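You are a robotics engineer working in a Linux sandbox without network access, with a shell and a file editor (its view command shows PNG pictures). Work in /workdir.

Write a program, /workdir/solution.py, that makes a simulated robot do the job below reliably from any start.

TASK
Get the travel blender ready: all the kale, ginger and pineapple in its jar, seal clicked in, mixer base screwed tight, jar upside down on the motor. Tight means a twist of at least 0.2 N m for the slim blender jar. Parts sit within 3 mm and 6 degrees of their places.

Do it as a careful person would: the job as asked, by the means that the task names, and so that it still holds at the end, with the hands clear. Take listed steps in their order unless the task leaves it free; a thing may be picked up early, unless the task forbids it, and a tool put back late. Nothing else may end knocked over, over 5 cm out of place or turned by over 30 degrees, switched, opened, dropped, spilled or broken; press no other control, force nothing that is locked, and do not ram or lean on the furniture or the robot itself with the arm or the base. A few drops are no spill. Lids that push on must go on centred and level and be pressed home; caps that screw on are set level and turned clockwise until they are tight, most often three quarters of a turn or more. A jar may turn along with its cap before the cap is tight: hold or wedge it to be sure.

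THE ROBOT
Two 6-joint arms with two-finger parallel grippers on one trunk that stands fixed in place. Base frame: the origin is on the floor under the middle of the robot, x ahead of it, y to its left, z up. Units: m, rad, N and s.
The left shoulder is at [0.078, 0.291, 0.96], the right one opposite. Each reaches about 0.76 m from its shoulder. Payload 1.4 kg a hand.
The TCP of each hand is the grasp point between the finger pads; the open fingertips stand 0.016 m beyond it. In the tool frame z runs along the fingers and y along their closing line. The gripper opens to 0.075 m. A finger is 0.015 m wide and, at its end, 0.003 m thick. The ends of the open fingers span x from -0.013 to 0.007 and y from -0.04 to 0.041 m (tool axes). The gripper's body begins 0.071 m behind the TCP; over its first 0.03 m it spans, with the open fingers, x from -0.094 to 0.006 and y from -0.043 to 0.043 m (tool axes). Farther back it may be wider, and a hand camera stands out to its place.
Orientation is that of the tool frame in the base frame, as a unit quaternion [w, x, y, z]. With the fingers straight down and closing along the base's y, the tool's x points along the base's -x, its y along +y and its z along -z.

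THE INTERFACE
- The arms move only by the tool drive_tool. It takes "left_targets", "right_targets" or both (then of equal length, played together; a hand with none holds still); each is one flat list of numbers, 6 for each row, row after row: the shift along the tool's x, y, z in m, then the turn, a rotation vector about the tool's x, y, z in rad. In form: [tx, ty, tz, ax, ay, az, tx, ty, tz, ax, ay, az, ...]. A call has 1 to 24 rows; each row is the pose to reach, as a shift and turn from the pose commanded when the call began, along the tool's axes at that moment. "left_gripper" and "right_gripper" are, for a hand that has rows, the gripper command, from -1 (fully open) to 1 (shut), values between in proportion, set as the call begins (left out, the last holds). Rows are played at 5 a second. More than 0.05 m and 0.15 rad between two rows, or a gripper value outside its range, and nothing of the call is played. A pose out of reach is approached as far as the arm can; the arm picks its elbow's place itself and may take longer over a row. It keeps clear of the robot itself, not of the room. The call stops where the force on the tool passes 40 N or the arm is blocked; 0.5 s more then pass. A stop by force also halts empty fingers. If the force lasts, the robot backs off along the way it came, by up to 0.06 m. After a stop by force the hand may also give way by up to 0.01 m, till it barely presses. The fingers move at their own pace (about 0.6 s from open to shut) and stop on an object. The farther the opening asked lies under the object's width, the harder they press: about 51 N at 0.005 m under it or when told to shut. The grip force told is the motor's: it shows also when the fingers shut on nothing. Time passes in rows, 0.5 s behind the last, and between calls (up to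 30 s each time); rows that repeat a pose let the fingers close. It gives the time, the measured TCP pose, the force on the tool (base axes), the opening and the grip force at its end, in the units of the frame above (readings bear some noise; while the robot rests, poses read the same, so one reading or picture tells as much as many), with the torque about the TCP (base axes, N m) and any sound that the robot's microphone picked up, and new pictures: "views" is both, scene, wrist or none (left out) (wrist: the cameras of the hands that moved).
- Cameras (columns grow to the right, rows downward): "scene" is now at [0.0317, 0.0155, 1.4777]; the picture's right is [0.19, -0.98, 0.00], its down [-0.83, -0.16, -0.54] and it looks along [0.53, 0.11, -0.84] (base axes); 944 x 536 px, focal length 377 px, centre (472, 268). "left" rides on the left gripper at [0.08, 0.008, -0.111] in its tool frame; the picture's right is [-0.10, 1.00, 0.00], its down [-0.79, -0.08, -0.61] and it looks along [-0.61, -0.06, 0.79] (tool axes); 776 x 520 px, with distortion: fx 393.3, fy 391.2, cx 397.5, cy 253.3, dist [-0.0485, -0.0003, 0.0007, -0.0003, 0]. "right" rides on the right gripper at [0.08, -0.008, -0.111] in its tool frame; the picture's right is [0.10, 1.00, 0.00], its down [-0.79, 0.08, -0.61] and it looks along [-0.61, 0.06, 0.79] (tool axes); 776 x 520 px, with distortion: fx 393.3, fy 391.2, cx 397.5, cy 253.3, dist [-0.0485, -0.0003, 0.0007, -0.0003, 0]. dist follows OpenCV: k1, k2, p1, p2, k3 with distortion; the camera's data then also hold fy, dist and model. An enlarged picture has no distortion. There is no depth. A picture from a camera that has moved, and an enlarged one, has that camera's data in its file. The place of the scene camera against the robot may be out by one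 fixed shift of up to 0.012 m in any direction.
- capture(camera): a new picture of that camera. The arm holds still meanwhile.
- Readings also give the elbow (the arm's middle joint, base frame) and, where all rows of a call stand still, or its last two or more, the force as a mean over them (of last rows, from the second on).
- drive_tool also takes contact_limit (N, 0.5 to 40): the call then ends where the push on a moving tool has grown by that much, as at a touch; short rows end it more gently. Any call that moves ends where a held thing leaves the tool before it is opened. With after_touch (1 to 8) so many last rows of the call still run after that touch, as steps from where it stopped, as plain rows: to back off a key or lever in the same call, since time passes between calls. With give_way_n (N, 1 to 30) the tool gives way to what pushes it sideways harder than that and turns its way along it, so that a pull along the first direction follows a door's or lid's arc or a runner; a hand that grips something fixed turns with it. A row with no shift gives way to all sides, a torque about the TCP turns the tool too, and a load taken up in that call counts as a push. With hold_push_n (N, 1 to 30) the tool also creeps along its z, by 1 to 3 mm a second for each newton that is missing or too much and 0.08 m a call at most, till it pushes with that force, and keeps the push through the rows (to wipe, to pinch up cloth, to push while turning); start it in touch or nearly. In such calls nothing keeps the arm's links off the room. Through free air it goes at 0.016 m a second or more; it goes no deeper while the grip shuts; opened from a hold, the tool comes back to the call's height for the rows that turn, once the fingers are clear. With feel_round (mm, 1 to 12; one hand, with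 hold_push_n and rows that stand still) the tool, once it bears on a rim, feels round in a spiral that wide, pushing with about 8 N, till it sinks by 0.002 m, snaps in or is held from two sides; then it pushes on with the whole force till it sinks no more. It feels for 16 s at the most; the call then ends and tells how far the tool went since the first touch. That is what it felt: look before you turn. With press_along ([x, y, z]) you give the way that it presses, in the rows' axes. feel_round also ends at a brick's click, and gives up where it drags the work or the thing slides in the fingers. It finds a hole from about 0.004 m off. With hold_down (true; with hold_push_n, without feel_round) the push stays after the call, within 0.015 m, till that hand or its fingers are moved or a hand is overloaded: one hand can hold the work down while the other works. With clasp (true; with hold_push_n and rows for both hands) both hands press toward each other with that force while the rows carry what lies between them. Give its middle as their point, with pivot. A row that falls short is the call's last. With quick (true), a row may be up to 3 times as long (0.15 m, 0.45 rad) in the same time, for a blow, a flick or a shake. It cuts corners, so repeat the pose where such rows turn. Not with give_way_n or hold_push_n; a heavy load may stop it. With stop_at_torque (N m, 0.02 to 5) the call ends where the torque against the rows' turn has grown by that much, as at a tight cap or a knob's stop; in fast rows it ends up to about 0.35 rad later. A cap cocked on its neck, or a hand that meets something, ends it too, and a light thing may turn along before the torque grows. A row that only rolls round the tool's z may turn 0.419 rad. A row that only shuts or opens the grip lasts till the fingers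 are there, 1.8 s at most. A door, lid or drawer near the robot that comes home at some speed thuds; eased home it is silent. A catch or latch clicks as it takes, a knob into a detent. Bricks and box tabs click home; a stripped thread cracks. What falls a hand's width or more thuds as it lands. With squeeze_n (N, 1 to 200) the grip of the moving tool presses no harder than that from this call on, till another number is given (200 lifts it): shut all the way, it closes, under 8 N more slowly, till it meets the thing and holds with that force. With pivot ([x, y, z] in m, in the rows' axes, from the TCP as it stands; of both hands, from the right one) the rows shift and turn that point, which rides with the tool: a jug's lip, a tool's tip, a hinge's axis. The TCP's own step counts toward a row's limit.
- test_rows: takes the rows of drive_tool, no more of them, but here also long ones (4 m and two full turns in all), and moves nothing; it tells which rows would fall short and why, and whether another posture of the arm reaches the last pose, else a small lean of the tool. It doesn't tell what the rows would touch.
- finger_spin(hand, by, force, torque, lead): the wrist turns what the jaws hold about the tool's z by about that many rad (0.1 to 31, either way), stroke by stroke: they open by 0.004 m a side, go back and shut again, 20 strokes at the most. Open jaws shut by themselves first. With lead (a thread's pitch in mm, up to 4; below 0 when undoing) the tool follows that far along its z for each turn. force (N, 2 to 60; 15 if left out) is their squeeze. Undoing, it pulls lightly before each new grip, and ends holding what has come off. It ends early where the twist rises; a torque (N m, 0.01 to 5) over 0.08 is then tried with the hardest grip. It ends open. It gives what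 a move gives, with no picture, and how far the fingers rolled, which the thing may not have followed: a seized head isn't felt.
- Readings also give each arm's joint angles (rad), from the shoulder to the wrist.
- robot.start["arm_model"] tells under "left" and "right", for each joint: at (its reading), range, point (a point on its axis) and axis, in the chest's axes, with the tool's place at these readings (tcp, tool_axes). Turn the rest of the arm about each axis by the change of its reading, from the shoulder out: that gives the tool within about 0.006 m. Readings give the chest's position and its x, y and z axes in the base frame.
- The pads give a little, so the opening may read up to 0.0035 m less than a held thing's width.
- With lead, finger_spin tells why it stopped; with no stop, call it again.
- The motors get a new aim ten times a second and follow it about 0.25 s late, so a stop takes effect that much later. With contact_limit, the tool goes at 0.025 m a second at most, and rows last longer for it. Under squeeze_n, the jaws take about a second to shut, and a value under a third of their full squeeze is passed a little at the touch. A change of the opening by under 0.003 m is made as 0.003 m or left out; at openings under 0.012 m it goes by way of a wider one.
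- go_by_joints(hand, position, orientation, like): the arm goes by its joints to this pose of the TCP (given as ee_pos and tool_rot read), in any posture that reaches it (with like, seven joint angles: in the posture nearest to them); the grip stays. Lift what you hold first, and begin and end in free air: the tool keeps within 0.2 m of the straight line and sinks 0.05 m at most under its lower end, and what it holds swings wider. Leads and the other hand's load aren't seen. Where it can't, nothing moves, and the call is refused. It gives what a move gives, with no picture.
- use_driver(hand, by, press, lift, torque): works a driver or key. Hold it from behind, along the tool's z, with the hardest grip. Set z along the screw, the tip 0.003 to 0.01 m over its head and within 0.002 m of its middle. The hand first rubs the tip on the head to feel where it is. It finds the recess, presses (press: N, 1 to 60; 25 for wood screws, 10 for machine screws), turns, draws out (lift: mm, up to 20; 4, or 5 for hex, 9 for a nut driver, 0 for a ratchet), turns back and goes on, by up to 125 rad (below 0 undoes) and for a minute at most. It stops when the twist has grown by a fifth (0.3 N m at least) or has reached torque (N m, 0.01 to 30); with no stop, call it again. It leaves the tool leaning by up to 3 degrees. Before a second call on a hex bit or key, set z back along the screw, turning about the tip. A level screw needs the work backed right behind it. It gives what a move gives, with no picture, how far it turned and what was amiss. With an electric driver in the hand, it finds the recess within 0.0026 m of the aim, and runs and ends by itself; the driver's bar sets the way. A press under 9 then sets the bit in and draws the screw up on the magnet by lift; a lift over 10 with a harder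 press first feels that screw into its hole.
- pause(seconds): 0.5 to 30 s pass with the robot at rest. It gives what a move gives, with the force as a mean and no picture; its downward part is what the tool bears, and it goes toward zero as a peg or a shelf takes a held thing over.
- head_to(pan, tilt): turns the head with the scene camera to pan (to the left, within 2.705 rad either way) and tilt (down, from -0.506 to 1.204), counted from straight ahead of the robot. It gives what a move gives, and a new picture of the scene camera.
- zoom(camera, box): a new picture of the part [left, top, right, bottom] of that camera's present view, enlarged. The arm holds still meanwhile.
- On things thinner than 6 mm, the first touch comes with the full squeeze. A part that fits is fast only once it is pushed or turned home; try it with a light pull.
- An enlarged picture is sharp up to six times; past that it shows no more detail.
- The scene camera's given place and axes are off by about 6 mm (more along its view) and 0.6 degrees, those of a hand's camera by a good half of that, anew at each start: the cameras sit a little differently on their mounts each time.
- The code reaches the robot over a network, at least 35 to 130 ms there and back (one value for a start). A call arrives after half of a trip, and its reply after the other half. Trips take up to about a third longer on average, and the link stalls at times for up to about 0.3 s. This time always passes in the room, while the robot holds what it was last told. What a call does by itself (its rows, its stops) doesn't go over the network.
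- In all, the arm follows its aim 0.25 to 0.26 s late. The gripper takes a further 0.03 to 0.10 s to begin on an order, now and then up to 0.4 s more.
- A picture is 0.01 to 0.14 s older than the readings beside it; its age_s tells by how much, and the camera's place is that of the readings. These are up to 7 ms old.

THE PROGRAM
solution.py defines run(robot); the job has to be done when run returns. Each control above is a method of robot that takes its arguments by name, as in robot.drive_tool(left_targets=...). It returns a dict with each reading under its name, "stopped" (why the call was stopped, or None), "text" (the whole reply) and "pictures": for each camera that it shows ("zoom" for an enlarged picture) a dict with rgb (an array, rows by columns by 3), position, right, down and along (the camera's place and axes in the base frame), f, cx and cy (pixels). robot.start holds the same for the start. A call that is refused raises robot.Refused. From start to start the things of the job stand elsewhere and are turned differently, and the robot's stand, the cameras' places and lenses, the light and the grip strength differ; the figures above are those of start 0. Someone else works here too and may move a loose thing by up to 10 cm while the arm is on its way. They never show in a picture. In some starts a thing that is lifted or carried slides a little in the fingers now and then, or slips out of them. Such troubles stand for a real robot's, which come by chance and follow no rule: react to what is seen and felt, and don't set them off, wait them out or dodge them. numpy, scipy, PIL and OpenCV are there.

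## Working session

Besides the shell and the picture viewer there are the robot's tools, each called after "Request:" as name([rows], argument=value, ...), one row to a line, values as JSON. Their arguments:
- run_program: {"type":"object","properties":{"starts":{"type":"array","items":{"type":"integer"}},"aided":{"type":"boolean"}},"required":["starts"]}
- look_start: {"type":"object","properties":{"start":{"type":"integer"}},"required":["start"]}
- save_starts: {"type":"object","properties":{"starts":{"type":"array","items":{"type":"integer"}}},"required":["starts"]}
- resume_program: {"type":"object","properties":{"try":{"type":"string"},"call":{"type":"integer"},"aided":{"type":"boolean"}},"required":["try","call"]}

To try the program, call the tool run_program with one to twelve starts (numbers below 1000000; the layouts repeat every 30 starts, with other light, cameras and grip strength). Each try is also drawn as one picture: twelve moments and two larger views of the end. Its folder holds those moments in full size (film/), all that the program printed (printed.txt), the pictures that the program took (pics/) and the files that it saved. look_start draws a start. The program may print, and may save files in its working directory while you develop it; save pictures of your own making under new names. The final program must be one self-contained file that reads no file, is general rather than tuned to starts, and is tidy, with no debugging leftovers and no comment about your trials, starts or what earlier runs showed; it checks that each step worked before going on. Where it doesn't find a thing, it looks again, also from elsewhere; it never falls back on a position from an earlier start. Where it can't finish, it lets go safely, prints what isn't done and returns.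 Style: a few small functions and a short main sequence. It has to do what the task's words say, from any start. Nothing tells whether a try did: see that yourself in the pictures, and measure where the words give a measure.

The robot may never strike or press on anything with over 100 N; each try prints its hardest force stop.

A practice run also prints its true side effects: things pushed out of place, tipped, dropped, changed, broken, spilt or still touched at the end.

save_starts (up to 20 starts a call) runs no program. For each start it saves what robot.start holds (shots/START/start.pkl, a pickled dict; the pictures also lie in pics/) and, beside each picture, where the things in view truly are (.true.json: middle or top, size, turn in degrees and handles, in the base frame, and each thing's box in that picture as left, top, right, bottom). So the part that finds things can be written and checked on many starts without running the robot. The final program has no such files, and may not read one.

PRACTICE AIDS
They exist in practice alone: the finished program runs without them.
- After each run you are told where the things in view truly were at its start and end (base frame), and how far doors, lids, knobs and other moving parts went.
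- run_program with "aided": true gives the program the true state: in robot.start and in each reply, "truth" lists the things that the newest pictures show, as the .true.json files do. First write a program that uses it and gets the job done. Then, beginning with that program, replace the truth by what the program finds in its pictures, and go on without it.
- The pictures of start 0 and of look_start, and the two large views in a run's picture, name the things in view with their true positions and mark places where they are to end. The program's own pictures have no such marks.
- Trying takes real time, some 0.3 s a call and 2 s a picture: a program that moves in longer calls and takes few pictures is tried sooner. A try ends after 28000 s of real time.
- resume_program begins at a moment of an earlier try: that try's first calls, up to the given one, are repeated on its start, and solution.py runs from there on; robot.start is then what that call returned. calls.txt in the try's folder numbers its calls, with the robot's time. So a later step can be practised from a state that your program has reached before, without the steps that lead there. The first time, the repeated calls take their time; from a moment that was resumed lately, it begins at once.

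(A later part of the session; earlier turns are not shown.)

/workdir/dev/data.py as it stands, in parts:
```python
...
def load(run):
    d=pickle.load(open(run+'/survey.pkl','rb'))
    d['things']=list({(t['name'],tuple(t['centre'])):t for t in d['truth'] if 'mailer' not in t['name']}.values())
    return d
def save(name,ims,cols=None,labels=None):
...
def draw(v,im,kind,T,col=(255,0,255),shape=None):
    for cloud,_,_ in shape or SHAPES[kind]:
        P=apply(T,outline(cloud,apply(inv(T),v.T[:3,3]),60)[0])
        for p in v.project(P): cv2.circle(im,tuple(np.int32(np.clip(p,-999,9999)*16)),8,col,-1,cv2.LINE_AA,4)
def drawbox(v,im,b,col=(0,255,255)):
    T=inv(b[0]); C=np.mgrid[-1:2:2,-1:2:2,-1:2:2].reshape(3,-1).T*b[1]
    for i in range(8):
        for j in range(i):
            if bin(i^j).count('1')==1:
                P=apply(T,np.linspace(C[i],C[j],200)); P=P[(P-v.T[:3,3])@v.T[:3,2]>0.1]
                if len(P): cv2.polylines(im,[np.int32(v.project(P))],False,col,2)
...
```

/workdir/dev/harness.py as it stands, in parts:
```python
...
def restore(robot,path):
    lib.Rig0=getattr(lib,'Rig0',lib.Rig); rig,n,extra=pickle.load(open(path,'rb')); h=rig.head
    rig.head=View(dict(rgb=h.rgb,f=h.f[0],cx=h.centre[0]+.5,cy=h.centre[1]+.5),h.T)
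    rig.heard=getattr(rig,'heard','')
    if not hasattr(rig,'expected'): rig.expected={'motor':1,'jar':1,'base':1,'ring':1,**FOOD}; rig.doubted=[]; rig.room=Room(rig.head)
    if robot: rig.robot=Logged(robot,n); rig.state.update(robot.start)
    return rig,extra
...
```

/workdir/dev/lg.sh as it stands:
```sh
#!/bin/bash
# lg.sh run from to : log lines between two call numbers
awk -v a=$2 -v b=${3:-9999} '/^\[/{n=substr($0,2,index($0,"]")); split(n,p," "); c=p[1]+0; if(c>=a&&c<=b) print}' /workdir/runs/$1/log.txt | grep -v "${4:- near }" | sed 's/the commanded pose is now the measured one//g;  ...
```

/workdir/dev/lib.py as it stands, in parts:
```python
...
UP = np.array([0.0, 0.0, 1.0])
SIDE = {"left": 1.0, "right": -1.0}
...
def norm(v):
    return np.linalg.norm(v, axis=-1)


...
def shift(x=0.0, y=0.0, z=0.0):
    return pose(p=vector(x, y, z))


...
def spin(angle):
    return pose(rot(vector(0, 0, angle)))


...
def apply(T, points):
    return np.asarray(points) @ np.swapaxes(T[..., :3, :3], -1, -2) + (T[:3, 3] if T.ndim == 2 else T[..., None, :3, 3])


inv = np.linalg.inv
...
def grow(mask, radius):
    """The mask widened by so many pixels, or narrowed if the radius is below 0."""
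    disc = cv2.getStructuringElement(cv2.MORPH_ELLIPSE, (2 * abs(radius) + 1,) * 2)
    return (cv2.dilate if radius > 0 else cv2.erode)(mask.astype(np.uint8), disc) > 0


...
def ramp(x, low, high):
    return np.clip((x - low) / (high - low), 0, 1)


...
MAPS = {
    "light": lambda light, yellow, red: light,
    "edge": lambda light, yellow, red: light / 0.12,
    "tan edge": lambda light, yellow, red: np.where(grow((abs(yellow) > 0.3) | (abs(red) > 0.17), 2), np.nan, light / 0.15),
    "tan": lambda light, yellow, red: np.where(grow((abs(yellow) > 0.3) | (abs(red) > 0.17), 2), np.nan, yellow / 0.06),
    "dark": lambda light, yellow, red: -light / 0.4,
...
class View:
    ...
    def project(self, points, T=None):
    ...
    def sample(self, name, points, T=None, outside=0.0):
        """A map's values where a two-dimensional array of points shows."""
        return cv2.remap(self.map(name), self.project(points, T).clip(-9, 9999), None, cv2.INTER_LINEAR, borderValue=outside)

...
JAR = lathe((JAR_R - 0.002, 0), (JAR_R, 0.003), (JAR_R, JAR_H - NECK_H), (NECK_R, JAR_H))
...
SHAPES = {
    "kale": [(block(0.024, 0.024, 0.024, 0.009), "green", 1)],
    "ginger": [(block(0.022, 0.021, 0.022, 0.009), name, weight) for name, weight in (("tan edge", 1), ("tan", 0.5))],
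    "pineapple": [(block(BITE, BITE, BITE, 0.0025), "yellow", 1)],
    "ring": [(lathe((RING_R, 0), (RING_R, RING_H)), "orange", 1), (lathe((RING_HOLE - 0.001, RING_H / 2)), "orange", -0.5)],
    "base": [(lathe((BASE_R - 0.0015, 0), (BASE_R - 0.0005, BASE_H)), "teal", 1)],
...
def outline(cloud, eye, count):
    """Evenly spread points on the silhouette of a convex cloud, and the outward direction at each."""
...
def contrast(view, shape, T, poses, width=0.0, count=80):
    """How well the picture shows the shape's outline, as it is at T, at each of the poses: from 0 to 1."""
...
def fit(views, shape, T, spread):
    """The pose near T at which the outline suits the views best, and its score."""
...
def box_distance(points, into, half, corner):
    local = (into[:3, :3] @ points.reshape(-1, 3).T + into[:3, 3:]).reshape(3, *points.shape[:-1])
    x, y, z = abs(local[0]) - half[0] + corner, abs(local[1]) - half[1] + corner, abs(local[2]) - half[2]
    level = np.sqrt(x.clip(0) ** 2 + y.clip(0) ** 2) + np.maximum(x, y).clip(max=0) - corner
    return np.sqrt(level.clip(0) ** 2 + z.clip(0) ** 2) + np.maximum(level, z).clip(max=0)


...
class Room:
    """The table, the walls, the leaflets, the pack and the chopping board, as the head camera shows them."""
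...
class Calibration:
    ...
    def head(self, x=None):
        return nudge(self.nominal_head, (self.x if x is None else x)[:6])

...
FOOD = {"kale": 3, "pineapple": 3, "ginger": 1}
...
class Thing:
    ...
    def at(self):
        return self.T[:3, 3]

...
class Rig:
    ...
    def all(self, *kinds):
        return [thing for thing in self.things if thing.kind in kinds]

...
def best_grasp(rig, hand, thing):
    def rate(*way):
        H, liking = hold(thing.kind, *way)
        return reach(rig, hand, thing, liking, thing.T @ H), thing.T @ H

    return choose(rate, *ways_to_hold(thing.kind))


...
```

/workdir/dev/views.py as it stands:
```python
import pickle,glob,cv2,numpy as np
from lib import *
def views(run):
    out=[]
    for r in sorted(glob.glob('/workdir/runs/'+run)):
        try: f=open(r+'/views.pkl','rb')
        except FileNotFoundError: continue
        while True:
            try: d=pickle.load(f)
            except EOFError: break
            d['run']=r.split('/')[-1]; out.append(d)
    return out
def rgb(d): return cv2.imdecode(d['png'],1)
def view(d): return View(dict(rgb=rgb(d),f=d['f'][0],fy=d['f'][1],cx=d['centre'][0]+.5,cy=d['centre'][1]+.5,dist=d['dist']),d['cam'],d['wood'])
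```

```bash
cd /workdir/dev; ./lg.sh 037_start148 0 330 | grep -E "survey|things|bring_jar|plan|!" | cut -c1-330 | tail -14; cat > /tmp/t148.py <<'E'
import sys; sys.path.insert(0,'/workdir/dev')
from harness import *
import data
rig,e=restore(None,'/workdir/runs/037_start148/cal.pkl')
print([(t.kind,t.at.round(3)) for t in rig.things])
im=np.clip(rig.head.rgb*1.5,0,255).astype(np.uint8)
for b in rig.room.boxes[2:]+[rig.room.board]: data.drawbox(rig.head,im,b)
for t in rig.things: data.draw(rig.head,im,t.kind,t.T)
cv2.imwrite('/workdir/pics/a.png',cv2.resize(im,None,fx=1200/im.shape[1],fy=1200/im.shape[1],interpolation=cv2.INTER_AREA)[...,::-1])
for t in rig.all(*FOOD): print(t.kind,t.at.round(3),[round(best_grasp(rig,h,t)[0],2) for h in SIDE],[round(float(box_distance(t.at+0.012*UP,*b)),3) for b in rig.room.boxes])
E
python3 /tmp/t148.py
```

```text
[268 417s] things rest@[ 0.561 -0.134 0.74 ] motor@[0.509 0.104 0.74 ] jar@[ 0.428 -0.138 0.74 ] base@[ 0.51 -0.225 0.74 ] ring@[ 0.562 -0.134 0.755] pineapple@[0.485 0.2
[268 417s] bring_jar jar@[ 0.428 -0.138 0.74 ] 
[268 417s] plan stand the jar 0.86
[268 417s] plan move the jar 1.00
[284 443s] survey 
[296 467s] things rest@[ 0.561 -0.134 0.74 ] motor@[0.509 0.104 0.74 ] jar@[ 0.402 -0.092 0.74 ] base@[ 0.51 -0.225 0.74 ] ring@[ 0.561 -0.134 0.755] pineapple@[0.485 0.2
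[296 467s] bring_jar jar@[ 0.402 -0.092 0.74 ] 
[296 467s] plan stand the jar 0.85
[296 467s] plan move the jar 1.00
[313 490s] survey 
[319 494s] things rest@[ 0.561 -0.134 0.74 ] motor@[0.509 0.104 0.74 ] jar@[ 0.419 -0.138 0.74 ] base@[ 0.51 -0.225 0.74 ] ring@[ 0.561 -0.134 0.755] pineapple@[0.486 0.2
[319 494s] bring_jar jar@[ 0.419 -0.138 0.74 ] 
[319 494s] plan stand the jar 0.84
[319 494s] plan move the jar 1.00
[('motor', array([0.509, 0.104, 0.74 ])), ('jar', array([0.624, 0.022, 0.74 ])), ('base', array([ 0.51 , -0.225,  0.74 ])), ('ring', array([ 0.561, -0.134,  0.755])), ('rest', array([ 0.561, -0.134,  0.74 ])), ('kale', array([0.391, 0.283, 0.74 ])), ('kale', array([0.272, 0.275, 0.752])), ('kale', array([0.314, 0.236, 0.752])), ('pineapple', array([0.247, 0.204, 0.752])), ('pineapple', array([0.422, 0.062, 0.74 ])), ('pineapple', array([0.486, 0.237, 0.74 ])), ('ginger', array([ 0.378, -0.005,  0.74 ]))]
kale [0.391 0.283 0.74 ] [np.float64(1.0), np.float64(0.72)] [0.595, 0.394, 0.104, 0.241, 0.067, 0.218]
kale [0.272 0.275 0.752] [np.float64(1.0), np.float64(0.9)] [0.674, 0.485, 0.202, 0.302, 0.181, 0.142]
kale [0.314 0.236 0.752] [np.float64(1.0), np.float64(0.92)] [0.616, 0.482, 0.194, 0.318, 0.158, 0.199]
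pineapple [0.247 0.204 0.752] [np.float64(0.96), np.float64(0.91)] [0.641, 0.552, 0.266, 0.377, 0.231, 0.19]
pineapple [0.422 0.062 0.74 ] [np.float64(0.95), np.float64(0.9)] [0.417, 0.529, 0.222, 0.424, 0.126, 0.402]
pineapple [0.486 0.237 0.74 ] [np.float64(-0.1), np.float64(-0.08)] [0.496, 0.36, 0.061, 0.239, 0.002, 0.316]
ginger [ 0.378 -0.005  0.74 ] [np.float64(1.0), np.float64(1.0)] [0.4, 0.607, 0.298, 0.504, 0.192, 0.435]
```

View /workdir/pics/a.png

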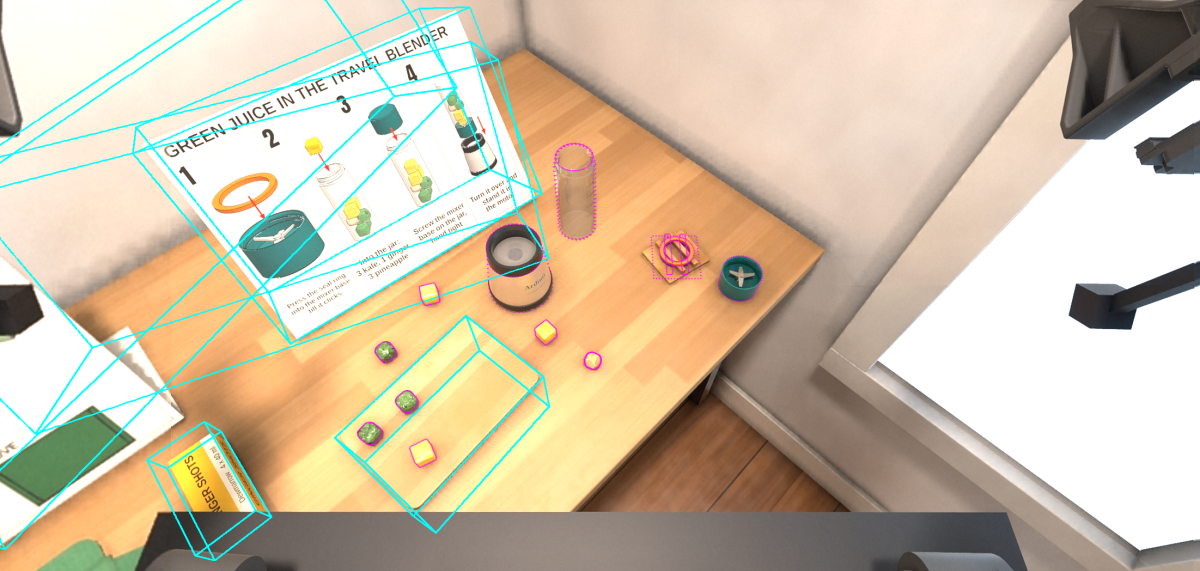

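```bash
cd /workdir/dev; cat > /tmp/tl.py <<'E'
import sys; sys.path.insert(0,'/workdir/dev')
from harness import *
import data,glob
def fl(feet,frame):
    out=[]; global FEET; FEET=feet
    while len(feet)>40 and len(out)<4:
        turns = frame @ spin(np.arange(-0.4, 0.4, 0.01))
        depth = np.rint(apply(inv(turns), feet)[..., 0] / 0.006).astype(int)
        votes = np.array([np.bincount(d.clip(0, 299), minlength=300) for d in depth])
        k, at = np.unravel_index(votes.argmax(), votes.shape)
        if votes[k,at]<40: break
        ends = np.percentile(apply(inv(turns[k]), feet[depth[k] == at])[:, 1], [2, 98])
        mid=apply(turns[k],[at*0.006,ends.mean(),0]); out.append('v%d a%.2f w%.2f (%.2f,%.2f) d%.2f'%(votes[k,at],k*0.01-0.4,np.ptp(ends),*mid[:2],apply(inv(frame),mid)[0]-ROOM[0].front))
        feet = feet[abs(depth[k] - at) > 3]
    print(' | '.join(out),flush=True); raise KeyError
lib.find_leaflets=fl; ROOM=[None]
runs=sorted(glob.glob('/workdir/runs/03[2-7]*/cal.pkl'),key=lambda r:int(r.split('start')[1].split('/')[0])%30)
for r in runs:
    rig,e=restore(None,r); ROOM[0]=rig.room; print(int(r.split('start')[1].split('/')[0])%30,r[14:-8],end=' ')
    try: Room(rig.head)
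    except KeyError: pass
E
python3 /tmp/tl.py
```

```text
Traceback (most recent call last):
  File "/tmp/tl.py", line 19, in <module>
    rig,e=restore(None,r); ROOM[0]=rig.room; print(int(r.split('start')[1].split('/')[0])%30,r[14:-8],end=' ')
          ~~~~~~~^^^^^^^^
  File "/workdir/dev/harness.py", line 29, in restore
    if not hasattr(rig,'expected'): rig.expected={'motor':1,'jar':1,'base':1,'ring':1,**FOOD}; rig.doubted=[]; rig.room=Room(rig.head)
                                                                                                                        ~~~~^^^^^^^^^^
  File "/workdir/dev/lib.py", line 386, in __init__
    self.boxes += find_leaflets(ground[grey & ~grow(grey, -1) & before & inside], self.frame)
                  ~~~~~~~~~~~~~^^^^^^^^^^^^^^^^^^^^^^^^^^^^^^^^^^^^^^^^^^^^^^^^^^^^^^^^^^^^^^
  File "/tmp/tl.py", line 13, in fl
    mid=apply(turns[k],[at*0.006,ends.mean(),0]); out.append('v%d a%.2f w%.2f (%.2f,%.2f) d%.2f'%(votes[k,at],k*0.01-0.4,np.ptp(ends),*mid[:2],apply(inv(frame),mid)[0]-ROOM[0].front))
                                                                                                                                                                        ^^^^^^^^^^^^^
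AttributeError: 'NoneType' object has no attribute 'front'
```

```bash
cd /workdir/dev; sed -i 's/^lib.find_leaflets=fl; ROOM/OLD=lib.find_leaflets; ROOM/; s/^    rig,e=restore(None,r); ROOM/    lib.find_leaflets=OLD; rig,e=restore(None,r); lib.find_leaflets=fl; ROOM/' /tmp/tl.py; python3 /tmp/tl.py
```

```text
0 032_start90 v195 a0.29 w0.34 (0.66,0.25) d0.45 | v41 a-0.33 w0.37 (0.82,0.32) d0.61
1 032_start91 v206 a-0.03 w0.40 (0.57,0.31) d0.43 | v41 a-0.39 w0.44 (0.73,0.41) d0.61
2 032_start92 v238 a0.25 w0.40 (0.65,0.28) d0.48 | v46 a-0.23 w0.47 (0.79,0.42) d0.66
3 032_start93 v195 a0.05 w0.40 (0.64,0.31) d0.43 | v48 a-0.40 w0.42 (0.80,0.41) d0.61
4 032_start94 v211 a-0.04 w0.92 (0.46,0.36) d0.43 | v70 a-0.01 w0.95 (0.63,0.36) d0.55 | v48 a0.32 w0.62 (0.63,0.45) d0.62
5 032_start95 v217 a0.10 w0.40 (0.69,0.27) d0.49
6 032_start96 v233 a0.18 w0.40 (0.65,0.21) d0.47 | v55 a-0.01 w0.22 (0.22,0.61) d0.45 | v43 a-0.36 w0.38 (0.79,0.29) d0.62
7 032_start97 v167 a-0.26 w0.65 (0.52,0.41) d0.47 | v48 a-0.01 w0.78 (0.48,0.42) d0.45
8 032_start98 v201 a0.01 w0.69 (0.52,0.39) d0.45 | v44 a-0.39 w0.43 (0.79,0.38) d0.64
9 032_start99 v148 a0.03 w0.38 (0.62,0.27) d0.39 | v46 a0.27 w0.78 (0.66,0.46) d0.55 | v41 a0.39 w0.20 (0.75,0.52) d0.66
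10 034_start130 v251 a0.31 w0.40 (0.58,0.24) d0.45 | v47 a0.21 w0.81 (0.62,0.47) d0.63 | v43 a-0.03 w0.42 (0.28,0.54) d0.45
10 033_start100 v253 a0.31 w0.41 (0.58,0.25) d0.45 | v47 a-0.21 w0.46 (0.68,0.37) d0.61 | v45 a-0.02 w0.41 (0.28,0.55) d0.45
11 033_start101 v257 a0.00 w0.90 (0.47,0.37) d0.45 | v66 a-0.03 w0.81 (0.60,0.37) d0.54 | v40 a0.39 w0.06 (0.71,0.46) d0.69
11 034_start131 v245 a0.00 w0.91 (0.47,0.37) d0.45 | v65 a-0.03 w0.81 (0.60,0.37) d0.55
12 034_start132 v229 a0.15 w0.41 (0.76,0.14) d0.50 | v84 a-0.01 w0.28 (0.24,0.60) d0.45 | v64 a-0.05 w0.50 (0.45,0.51) d0.54
13 034_start133 v301 a-0.04 w1.05 (0.67,0.10) d0.43 | v112 a-0.01 w1.22 (0.80,0.08) d0.56 | v57 a-0.05 w1.15 (0.93,-0.01) d0.69
13 033_start103 v316 a-0.05 w0.97 (0.67,0.04) d0.44 | v109 a-0.01 w1.21 (0.80,0.08) d0.57 | v56 a-0.05 w1.15 (0.93,-0.00) d0.70
14 034_start134 v244 a-0.30 w0.40 (0.62,0.39) d0.48
15 033_start105 v198 a-0.10 w0.41 (0.54,0.33) d0.43
15 034_start135 v189 a-0.11 w0.41 (0.54,0.33) d0.43
16 034_start136 v192 a-0.11 w0.69 (0.51,0.27) d0.42 | v57 a0.22 w0.76 (0.62,0.48) d0.63 | v40 a0.18 w0.96 (0.55,0.40) d0.53
17 034_start137 v242 a0.26 w0.40 (0.70,0.24) d0.47 | v44 a-0.30 w0.38 (0.85,0.32) d0.64
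18 034_start138 v290 a-0.04 w0.96 (0.64,-0.14) d0.52 | v181 a-0.01 w0.41 (0.59,0.28) d0.47 | v106 a-0.01 w1.20 (0.69,-0.07) d0.57 | v44 a-0.07 w1.33 (0.80,-0.05) d0.68
19 037_start139 v229 a0.19 w0.40 (0.76,0.12) d0.44 | v89 a-0.01 w0.57 (0.41,0.49) d0.45 | v68 a-0.03 w0.92 (0.67,0.36) d0.54
20 037_start140 v231 a0.05 w0.92 (0.48,0.38) d0.47 | v63 a-0.01 w0.85 (0.58,0.39) d0.55
21 037_start141 v218 a-0.14 w0.90 (0.55,0.33) d0.48 | v81 a0.00 w1.02 (0.50,0.33) d0.45
22 037_start142 v263 a0.33 w0.40 (0.65,0.01) d0.47 | v123 a0.02 w0.46 (0.64,0.47) d0.46 | v81 a-0.02 w0.12 (0.74,0.51) d0.56 | v70 a-0.09 w0.59 (0.85,0.38) d0.68
23 037_start143 v213 a-0.10 w0.39 (0.60,0.35) d0.49
24 037_start144 v218 a0.21 w0.39 (0.68,0.15) d0.45 | v65 a0.00 w0.55 (0.33,0.50) d0.45 | v44 a-0.38 w0.37 (0.82,0.22) d0.60 | v41 a0.02 w0.90 (0.61,0.38) d0.56
25 037_start145 v184 a-0.15 w0.49 (0.57,0.30) d0.42
26 037_start146 v208 a-0.03 w0.41 (0.65,0.30) d0.48
27 037_start147 v231 a-0.21 w0.40 (0.63,0.26) d0.44
28 037_start148 v217 a-0.09 w0.40 (0.55,0.25) d0.43 | v41 a-0.38 w0.67 (0.42,0.39) d0.44
29 037_start149 v251 a-0.22 w0.58 (0.47,0.43) d0.49 | v55 a0.00 w0.70 (0.41,0.43) d0.45
```

```bash
cd /workdir/dev; cat > /tmp/tj.py <<'E'
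import sys; sys.path.insert(0,'/workdir/dev')
from harness import *
from views import *
import data
out=[]
for r in sorted(glob.glob('/workdir/runs/03[2-7]_*')):
    V=[d for d in views(r.split('/')[-1]) if d['label']=='confirm' and d['kind'] in('jar','blender')]
    for a,b in zip(V[::2],V[1::2]):
        assert a['n']==b['n']; out.append((a,b))
pickle.dump(out,open('/tmp/jars.pkl','wb')); print(len(out))
rows=[]
for a,b in out:
    va,vb=view(a),view(b); T=a['T']; side=a['cam'][2,3]<1.0 and norm((a['cam']-T)[:2,3])>0.1
    s=[[contrast(v,[p],T,T[None])[0] for p in SHAPES[a['kind']]] for v in(va,vb)]
    tot=[contrast(v,SHAPES[a['kind']],T,T[None])[0] for v in(va,vb)]
    rows.append((a['kind'],side,max(tot),a['run'],a['n'],tot,s))
for kind in('jar','blender'):
    for side in(True,False):
        R=sorted([r for r in rows if r[:2]==(kind,side)],key=lambda r:r[2]); print(kind,side,len(R),np.percentile([r[2] for r in R]or[0],[0,10,25,50,100]))
        for r in R[:14 if side and kind=='jar' else 3]: print('  ',r[3],r[4],np.round(r[5],2),np.round(r[6][0],2),np.round(r[6][1],2))
E
python3 /tmp/tj.py
```

```text
Traceback (most recent call last):
  File "/tmp/tj.py", line 9, in <module>
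    assert a['n']==b['n']; out.append((a,b))
           ^^^^^^^^^^^^^^
AssertionError
```

```bash
cd /workdir/dev; python3 - <<'E'
import re
s=open('/tmp/tj.py').read()
s=s.replace("""    for a,b in zip(V[::2],V[1::2]):
        assert a['n']==b['n']; out.append((a,b))""","""    for a,b in zip(V,V[1:]):
        if a['n']==b['n'] and b['cam'][2,3]>1.4>a['cam'][2,3]: out.append((a,b))""")
open('/tmp/tj.py','w').write(s)
E
python3 /tmp/tj.py
```

```text
263
jar True 98 [0.14  0.181 0.217 0.32  0.442]
   033_start103 100 [0.11 0.14] [ 0.03  0.29 -0.  ] [ 0.02  0.37 -0.  ]
   037_start141 63 [0.15 0.14] [0.01 0.4  0.01] [0.  0.4 0. ]
   033_start103 140 [0.11 0.15] [0.01 0.31 0.  ] [ 0.06  0.38 -0.07]
   037_start140 53 [0.16 0.16] [0.08 0.34 0.  ] [0.04 0.38 0.03]
   037_start148 1005 [0.11 0.16] [0.02 0.29 0.  ] [0.12 0.26 0.09]
   033_start101 52 [0.15 0.17] [-0.01  0.46 -0.02] [0.03 0.43 0.03]
   033_start103 81 [0.1  0.17] [ 0.03  0.23 -0.  ] [0.04 0.44 0.  ]
   037_start141 73 [0.08 0.17] [-0.    0.23  0.02] [-0.01  0.49  0.03]
   034_start137 53 [0.16 0.18] [0.05 0.38 0.02] [0.06 0.43 0.  ]
   034_start136 331 [0.18 0.15] [-0.    0.52  0.  ] [ 0.05  0.35 -0.02]
   033_start103 200 [0.09 0.18] [0.02 0.22 0.  ] [ 0.05  0.46 -0.01]
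   037_start148 867 [0.18 0.12] [0.14 0.32 0.  ] [0.06 0.2  0.13]
   037_start145 53 [0.11 0.19] [-0.    0.31  0.01] [0.12 0.24 0.27]
   034_start134 369 [0.19 0.18] [0.01 0.51 0.  ] [ 0.07  0.44 -0.06]
jar False 145 [0.185 0.258 0.288 0.321 0.483]
   033_start103 160 [0.19 0.11] [0.06 0.38 0.15] [ 0.    0.35 -0.1 ]
   034_start138 125 [0.21 0.21] [-0.07  0.63  0.18] [0.07 0.47 0.11]
   034_start133 106 [0.18 0.22] [0.1  0.32 0.16] [ 0.08  0.54 -0.09]
blender True 20 [0.126 0.157 0.241 0.539 0.634]
   034_start134 518 [0.12 0.13] [0.05 0.25] [-0.    0.39]
   034_start134 470 [0.11 0.13] [0.02 0.29] [0.01 0.37]
   034_start134 490 [0.08 0.16] [0.03 0.19] [0.07 0.34]
blender False 0 [0. 0. 0. 0. 0.]
```

```bash
cd /workdir/dev; cat > /tmp/tj2.py <<'E'
import sys; sys.path.insert(0,'/workdir/dev')
from harness import *
from views import *
import data
out=pickle.load(open('/tmp/jars.pkl','rb'))
want=[('033_start103',100),('037_start141',63),('037_start140',53),('033_start101',52),('034_start137',53),('034_start136',331),('037_start145',53),('034_start134',518)]
ims=[]
for a,b in out:
    if (a['run'],a['n']) in want:
        for d,w in((a,400),(b,400)):
            v=view(d); im=np.clip(v.rgb*1.3,0,255).astype(np.uint8); data.draw(v,im,d['kind'],d['T']); im=cv2.resize(im,(w,int(w*im.shape[0]/im.shape[1])),interpolation=cv2.INTER_AREA); ims.append(im)
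data.save('a',ims,4)
E
python3 /tmp/tj2.py
```

```text
(no output)
```

View /workdir/pics/a.png

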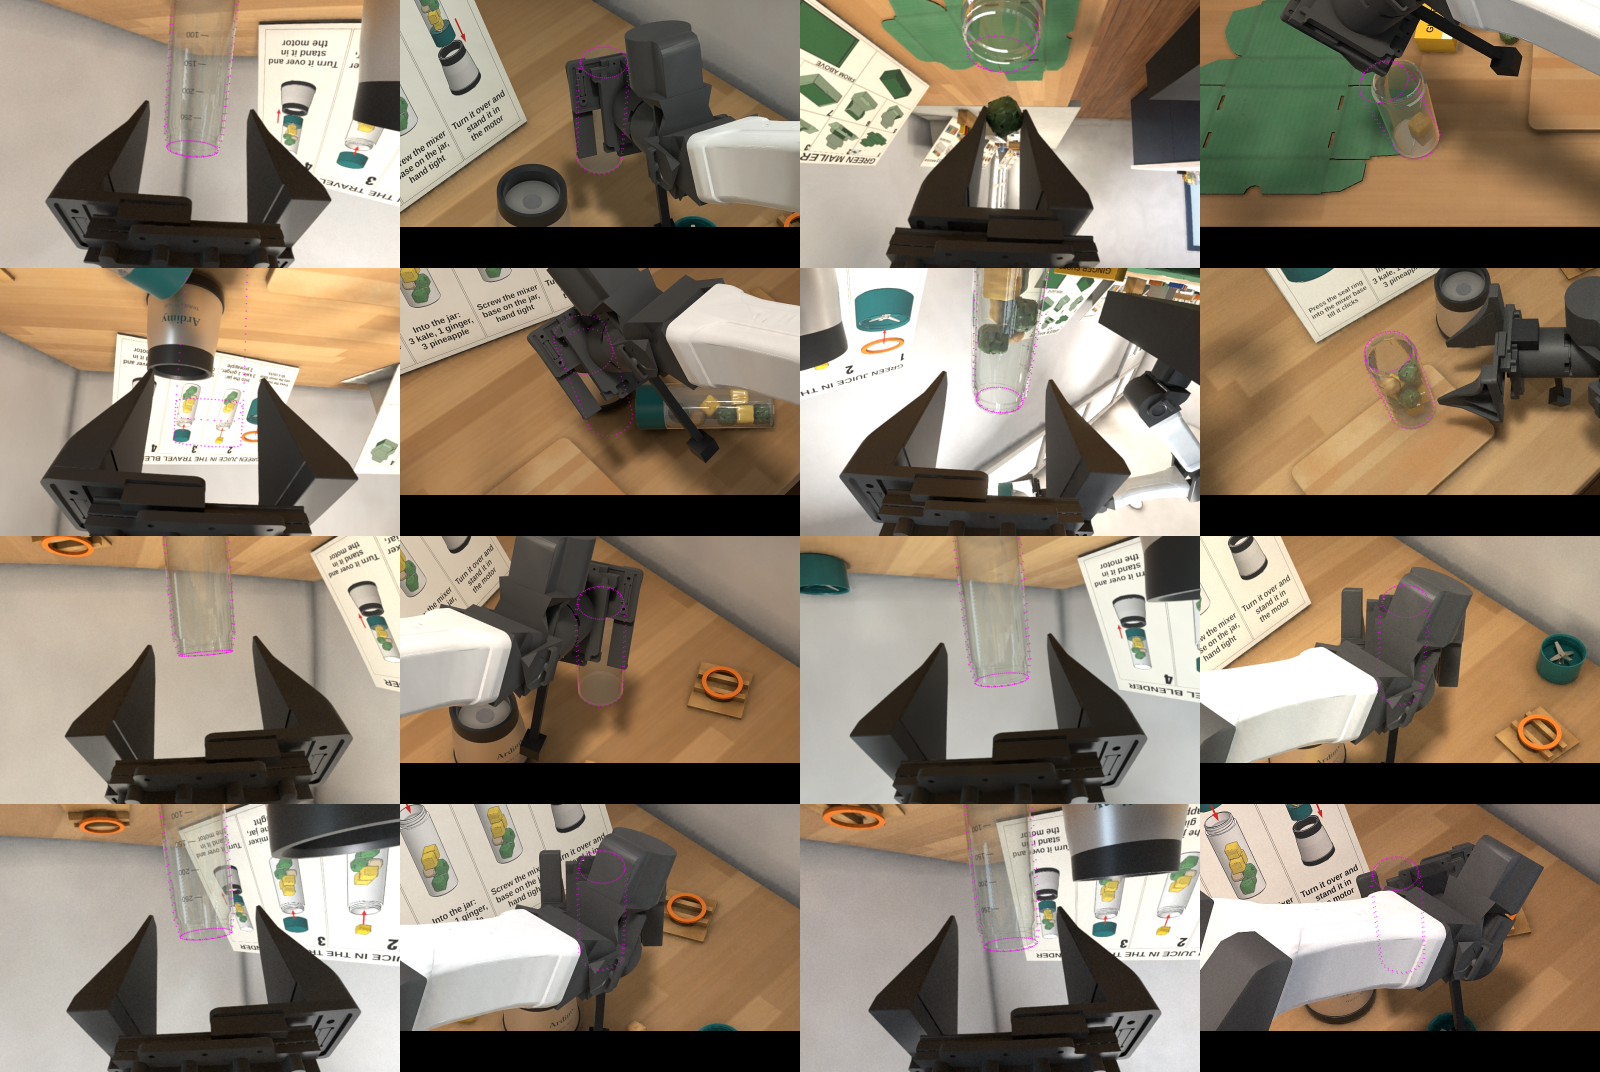

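```bash
cd /workdir/dev; cat > /tmp/tj3.py <<'E'
import sys; sys.path.insert(0,'/workdir/dev')
from harness import *
from views import *
import data
out=pickle.load(open('/tmp/jars.pkl','rb'))
out=[(a,b) for a,b in out if a['kind']=='jar']
side=lambda a:a['T'][2,3]<0.8 and a['tools'][min(SIDE,key=lambda h:norm((a['tools'][h]-a['cam'])[:3,3]))][2,3]<0.93
# colours just inside / outside the outline where the outside is grey
R=[]
for a,b in out:
    if not side(a): continue
    v=view(a); T=a['T']; P,o=outline(JAR,apply(inv(T),v.T[:3,3]),80)
    s=[np.array([cv2.remap(c,v.project(apply(T,P+k*o))[None],None,cv2.INTER_LINEAR,borderValue=np.nan)[0] for c in v.channels]) for k in(-0.005,0.005)]
    g=(s[1][1]<-0.36)&(s[1][0]>4.3)
    if g.sum()>8: R.append(np.r_[g.sum(),np.median(s[1][:,g],1),np.median((s[0]-s[1])[:,g],1)])
R=np.array(R); print(len(R),sum(side(a) for a,b in out)); print('n, outside light yellow red, step light yellow red'); print(np.nanpercentile(R,[0,10,25,50,75,90,100],0).round(3))
E
python3 /tmp/tj3.py
```

```text
64 82
n, outside light yellow red, step light yellow red
[[13.     4.58  -0.627 -0.402 -0.913 -0.066 -0.073]
 [18.3    4.703 -0.48  -0.307 -0.328 -0.011 -0.031]
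 [30.     4.778 -0.42  -0.227 -0.256  0.    -0.023]
 [41.5    4.961 -0.393 -0.21  -0.158  0.011 -0.013]
 [49.     5.095 -0.38  -0.196 -0.114  0.024 -0.008]
 [53.     5.327 -0.372 -0.187 -0.073  0.032 -0.001]
 [58.     5.56  -0.364 -0.176 -0.013  0.242  0.142]]
```

```bash
cd /workdir/dev; cat > /tmp/tj4.py <<'E'
import sys; sys.path.insert(0,'/workdir/dev')
from harness import *
from views import *
import data
out=pickle.load(open('/tmp/jars.pkl','rb'))
out=[(a,b) for a,b in out if a['kind']=='jar']
side=lambda a:a['tools'][min(SIDE,key=lambda h:norm((a['tools'][h]-a['cam'])[:3,3]))][2,3]<0.93
MAPS['shade']=lambda light,yellow,red: np.where(grow((yellow>-0.25)|(abs(red+0.25)>0.15)|(light<4.1),1),np.nan,-light/0.1)
MAPS['veil']=lambda light,yellow,red: np.where(grow((yellow>0.33)|(yellow<-0.65)|(red>0.22)|(red<-0.42)|(light<4.0),1),np.nan,-np.maximum(yellow,-0.33)/0.07-ramp(yellow,-0.2,-0.3)*0)
J=JAR*[0.93,0.93,1]
S={'old':SHAPES['jar'],'shade':SHAPES['jar']+[(J,'shade',1)]}
rng=np.random.default_rng(0); R={}
for a,b in out[int(sys.argv[1])::2]:
    V=[view(a),view(b)]
    for v in V: v.map=lambda name,v=v:v.maps[name] if name in v.maps else v.maps.setdefault(name,np.asarray(MAPS[name](*v.channels),np.float32))
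    tr=[np.array(u['centre']) for u in a['truth'] or [] if 'jar' in u['name']]
    for k in range(3):
        ang,r=rng.uniform(0,6.28),rng.uniform(0.03,0.1)*(k>0); T=shift(r*np.cos(ang),r*np.sin(ang))@a['T']
        for name,sh in S.items():
            _,T2=fit(V,sh,T,[0,0,0,0.003,0.003,0])
            R.setdefault((name,side(a),k>0),[]).append((a['run'],a['n'],T2[:2,3]-T[:2,3],[[contrast(v,[p],T2,T2[None])[0] for p in sh] for v in V]))
pickle.dump(R,open('/tmp/R%s.pkl'%sys.argv[1],'wb'))
E
python3 /tmp/tj4.py 0 & python3 /tmp/tj4.py 1; wait; cat > /tmp/tj5.py <<'E'
import pickle,numpy as np
np.set_printoptions(precision=2,suppress=True,linewidth=200)
A,B=(pickle.load(open('/tmp/R%d.pkl'%k,'rb')) for k in(0,1)); R={k:A[k]+B[k] for k in A}
for name,w in(('old',[1,.7,.3]),('shade',[1,.7,.3,1]),('shade',[1,0,.3,1]),('shade',[1,.3,.3,1])):
  for how in('max','mean'):
    for side in(True,False):
        p,n=(getattr(np,how)(np.array([r[3] for r in R[name,side,neg]])@w/2,1) for neg in(False,True))
        print(name,w,how,'side' if side else 'top ',len(p),'pos',np.sort(p)[:6],np.percentile(p,[10,50]),'neg',np.percentile(n,[50,80,90,95,100]))
E
python3 /tmp/tj5.py
```

```text
old [1, 0.7, 0.3] max side 82 pos [0.16 0.17 0.17 0.18 0.18 0.19] [0.21 0.34] neg [0.15 0.18 0.2  0.21 0.3 ]
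old [1, 0.7, 0.3] max top  161 pos [0.19 0.21 0.22 0.22 0.23 0.24] [0.29 0.36] neg [0.15 0.19 0.22 0.24 0.29]
old [1, 0.7, 0.3] mean side 82 pos [0.14 0.15 0.15 0.15 0.16 0.16] [0.17 0.26] neg [0.12 0.15 0.16 0.17 0.19]
old [1, 0.7, 0.3] mean top  161 pos [0.14 0.15 0.16 0.17 0.17 0.17] [0.26 0.3 ] neg [0.12 0.16 0.18 0.19 0.23]
shade [1, 0.7, 0.3, 1] max side 82 pos [0.16 0.18 0.19 0.22 0.24 0.25] [0.27 0.35] neg [0.16 0.21 0.24 0.26 0.36]
shade [1, 0.7, 0.3, 1] max top  161 pos [0.19 0.2  0.22 0.23 0.24 0.24] [0.28 0.36] neg [0.15 0.2  0.22 0.24 0.29]
shade [1, 0.7, 0.3, 1] mean side 82 pos [0.15 0.16 0.17 0.2  0.21 0.21] [0.23 0.31] neg [0.14 0.17 0.18 0.19 0.24]
shade [1, 0.7, 0.3, 1] mean top  161 pos [0.15 0.16 0.16 0.16 0.17 0.17] [0.26 0.3 ] neg [0.13 0.16 0.18 0.19 0.25]
shade [1, 0, 0.3, 1] max side 82 pos [0.04 0.07 0.09 0.1  0.11 0.11] [0.14 0.19] neg [0.05 0.09 0.12 0.13 0.18]
shade [1, 0, 0.3, 1] max top  161 pos [0.03 0.04 0.04 0.04 0.04 0.05] [0.07 0.14] neg [0.05 0.07 0.08 0.09 0.12]
shade [1, 0, 0.3, 1] mean side 82 pos [0.03 0.05 0.07 0.08 0.08 0.08] [0.1  0.15] neg [0.04 0.06 0.07 0.08 0.1 ]
shade [1, 0, 0.3, 1] mean top  161 pos [0.02 0.02 0.03 0.03 0.03 0.03] [0.04 0.09] neg [0.03 0.05 0.05 0.06 0.09]
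shade [1, 0.3, 0.3, 1] max side 82 pos [0.1  0.11 0.15 0.16 0.16 0.17] [0.19 0.25] neg [0.1  0.14 0.17 0.18 0.25]
shade [1, 0.3, 0.3, 1] max top  161 pos [0.1  0.1  0.14 0.14 0.14 0.14] [0.16 0.23] neg [0.09 0.12 0.13 0.15 0.18]
shade [1, 0.3, 0.3, 1] mean side 82 pos [0.09 0.09 0.11 0.14 0.15 0.15] [0.16 0.21] neg [0.08 0.1  0.11 0.13 0.16]
shade [1, 0.3, 0.3, 1] mean top  161 pos [0.08 0.09 0.1  0.1  0.1  0.1 ] [0.14 0.18] neg [0.07 0.09 0.11 0.11 0.16]
```

```bash
cd /workdir/dev; python3 - <<'E'
s=open('/tmp/tj4.py').read()
s=s.replace("S={'old':SHAPES['jar'],'shade':SHAPES['jar']+[(J,'shade',1)]}","""S={'shade':SHAPES['jar']+[(J,'shade',1)]}
from scipy.ndimage import uniform_filter1d
def contrast(view, shape, T, poses, width=0.0, count=80):
    eye = apply(inv(T), view.T[:3, 3])
    total = 0
    for cloud, name, weight in shape:
        points, out = outline(cloud, eye, count)
        out *= np.maximum(width, 1.8 * norm(points - eye) / view.f[0])[:, None]
        step = np.subtract(*(view.sample(name, apply(poses, points + side * out), outside=np.nan) for side in (-1, 1)))
        step = np.tanh(np.nan_to_num(step))
        total = total + (abs(uniform_filter1d(step,count//10,mode='wrap') * weight) if "edge" in name else step * weight).mean(-1)
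    return total / sum(abs(part[2]) for part in shape)
lib.contrast=contrast""")
s=s.replace("for v in V]))","for v in V],np.mean([[contrast(v,[p],T2,shift(0.012*np.cos(np.arange(12)*.5236),0.012*np.sin(np.arange(12)*.5236))@T2).mean() for p in sh] for v in V],0)))")
open('/tmp/tj4.py','w').write(s)
s=open('/tmp/tj5.py').read()
s=s.replace("('old',[1,.7,.3]),('shade',[1,.7,.3,1]),('shade',[1,0,.3,1]),('shade',[1,.3,.3,1])","('shade',[1,.7,.3,1]),('shade',[1,1.5,.3,1])").replace("('max','mean')","(0,1)").replace("getattr(np,how)(np.array([r[3] for r in R[name,side,neg]])@w/2,1)","np.array([np.mean(r[3],0)-how*r[4] for r in R[name,side,neg]])@w/2")
s+="\nprint([r[:2] for side in (True,False) for r in sorted(R['shade',side,False],key=lambda r:np.mean(r[3],0)@[1,.7,.3,1])[:8]])\nprint([np.percentile([np.linalg.norm(r[2])*1000 for r in R['shade',side,False]],[50,90,100]) for side in (True,False)])"
open('/tmp/tj5.py','w').write(s)
E
python3 /tmp/tj4.py 0 & python3 /tmp/tj4.py 1; wait; python3 /tmp/tj5.py
```

```text
Still running in the background as job /tmp/bash_jobs.1000/0c9213bb1b3b (pid 7374).
```

```bash
sleep 120; cat /tmp/bash_jobs.1000/0c9213bb1b3b/stdout /tmp/bash_jobs.1000/0c9213bb1b3b/stderr; cat /tmp/bash_jobs.1000/0c9213bb1b3b/rc; free -m; ps aux | grep tj4 | head
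```

```text
bash: line 196:  7378 Killed                     python3 /tmp/tj4.py 1
Traceback (most recent call last):
  File "/tmp/tj5.py", line 7, in <module>
    p,n=(np.array([np.mean(r[3],0)-how*r[4] for r in R[name,side,neg]])@w/2 for neg in(False,True))
    ^^^
  File "/tmp/tj5.py", line 7, in <genexpr>
    p,n=(np.array([np.mean(r[3],0)-how*r[4] for r in R[name,side,neg]])@w/2 for neg in(False,True))
                                       ~^^^
IndexError: tuple index out of range
1
               total        used        free      shared  buff/cache   available
Mem:            3987         305        3739          13         132        3681
Swap:              0           0           0
agent     7428  0.0  0.0   4320  2680 ?        S    11:58   0:00 grep tj4
```

```bash
cd /workdir/dev; sed -i 's/^    V=\[view(a),view(b)\]/    import gc; gc.collect(); V=[view(a),view(b)]/' /tmp/tj4.py; time (python3 /tmp/tj4.py 0 & python3 /tmp/tj4.py 1; wait); python3 /tmp/tj5.py
```

```text
shade [1, 0.7, 0.3, 1] 0 side 82 pos [0.11 0.13 0.13 0.15 0.16 0.19] [0.19 0.26] neg [0.09 0.13 0.14 0.17 0.2 ]
shade [1, 0.7, 0.3, 1] 0 top  161 pos [0.1  0.1  0.11 0.12 0.12 0.14] [0.22 0.26] neg [0.08 0.11 0.12 0.13 0.19]
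shade [1, 0.7, 0.3, 1] 1 side 82 pos [0.07 0.08 0.09 0.09 0.09 0.12] [0.13 0.2 ] neg [0.05 0.08 0.09 0.1  0.14]
shade [1, 0.7, 0.3, 1] 1 top  161 pos [0.05 0.05 0.06 0.07 0.08 0.09] [0.16 0.2 ] neg [0.04 0.06 0.07 0.08 0.11]
shade [1, 1.5, 0.3, 1] 0 side 82 pos [0.16 0.2  0.2  0.22 0.24 0.25] [0.29 0.4 ] neg [0.16 0.2  0.24 0.28 0.32]
shade [1, 1.5, 0.3, 1] 0 top  161 pos [0.17 0.18 0.18 0.19 0.21 0.23] [0.36 0.46] neg [0.15 0.19 0.21 0.23 0.3 ]
shade [1, 1.5, 0.3, 1] 1 side 82 pos [0.08 0.08 0.1  0.11 0.12 0.13] [0.17 0.27] neg [0.06 0.1  0.13 0.15 0.19]
shade [1, 1.5, 0.3, 1] 1 top  161 pos [0.07 0.08 0.09 0.1  0.12 0.13] [0.24 0.32] neg [0.05 0.08 0.09 0.11 0.14]
[('037_start145', 53), ('037_start148', 1005), ('037_start141', 63), ('037_start141', 73), ('037_start148', 867), ('037_start148', 187), ('037_start140', 53), ('037_start143', 73), ('033_start103', 181), ('033_start103', 200), ('033_start103', 100), ('033_start103', 81), ('033_start103', 140), ('033_start103', 120), ('033_start103', 160), ('034_start138', 143)]
[array([0.93, 4.43, 9.86]), array([0.48, 2.59, 9.39])]
real	1m7.658s
user	2m8.337s
sys	0m3.552s
```

```bash
cd /workdir/dev; cat > /tmp/tj6.py <<'E'
import pickle,numpy as np
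np.set_printoptions(precision=3,suppress=True,linewidth=200)
A,B=(pickle.load(open('/tmp/R%d.pkl'%k,'rb')) for k in(0,1)); R={k:A[k]+B[k] for k in A}
for w in([1,.7,.3,1],[1,1,.3,.5],[1,1,.3,0]):
  for how in('max','mean'):
    for side in(True,False):
        p,n=(getattr(np,how)(np.array([r[3] for r in R['shade',side,neg] if r[0][-3:] not in('103','138','133')])@w/sum(w),1) for neg in(False,True))
        print(w,how,'side' if side else 'top ',len(p),'pos',np.sort(p)[:6],np.percentile(p,[10,50]),'neg',np.percentile(n,[50,80,90,95,100]))
E
python3 /tmp/tj6.py
```

```text
[1, 0.7, 0.3, 1] max side 79 pos [0.094 0.107 0.11  0.115 0.145 0.152] [0.159 0.204] neg [0.078 0.117 0.143 0.157 0.218]
[1, 0.7, 0.3, 1] max top  140 pos [0.142 0.15  0.159 0.165 0.166 0.17 ] [0.182 0.215] neg [0.072 0.094 0.11  0.121 0.145]
[1, 0.7, 0.3, 1] mean side 79 pos [0.071 0.089 0.089 0.099 0.107 0.125] [0.126 0.175] neg [0.061 0.084 0.096 0.11  0.133]
[1, 0.7, 0.3, 1] mean top  140 pos [0.126 0.13  0.14  0.142 0.142 0.144] [0.156 0.176] neg [0.057 0.074 0.084 0.091 0.13 ]
[1, 1, 0.3, 0.5] max side 79 pos [0.105 0.107 0.124 0.141 0.143 0.147] [0.166 0.235] neg [0.094 0.129 0.152 0.173 0.213]
[1, 1, 0.3, 0.5] max top  140 pos [0.199 0.211 0.214 0.217 0.228 0.23 ] [0.245 0.288] neg [0.096 0.124 0.143 0.157 0.199]
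[1, 1, 0.3, 0.5] mean side 79 pos [0.091 0.093 0.103 0.112 0.117 0.121] [0.14 0.2 ] neg [0.079 0.099 0.116 0.131 0.155]
[1, 1, 0.3, 0.5] mean top  140 pos [0.172 0.173 0.187 0.191 0.196 0.197] [0.21 0.24] neg [0.077 0.097 0.111 0.121 0.165]
[1, 1, 0.3, 0] max side 79 pos [0.084 0.115 0.126 0.13  0.146 0.16 ] [0.171 0.285] neg [0.105 0.143 0.164 0.181 0.243]
[1, 1, 0.3, 0] max top  140 pos [0.24  0.257 0.257 0.261 0.277 0.277] [0.297 0.349] neg [0.116 0.151 0.174 0.191 0.242]
[1, 1, 0.3, 0] mean side 79 pos [0.078 0.109 0.112 0.113 0.113 0.12 ] [0.132 0.211] neg [0.087 0.107 0.127 0.136 0.172]
[1, 1, 0.3, 0] mean top  140 pos [0.192 0.207 0.225 0.23  0.237 0.237] [0.254 0.289] neg [0.093 0.118 0.134 0.146 0.197]
```

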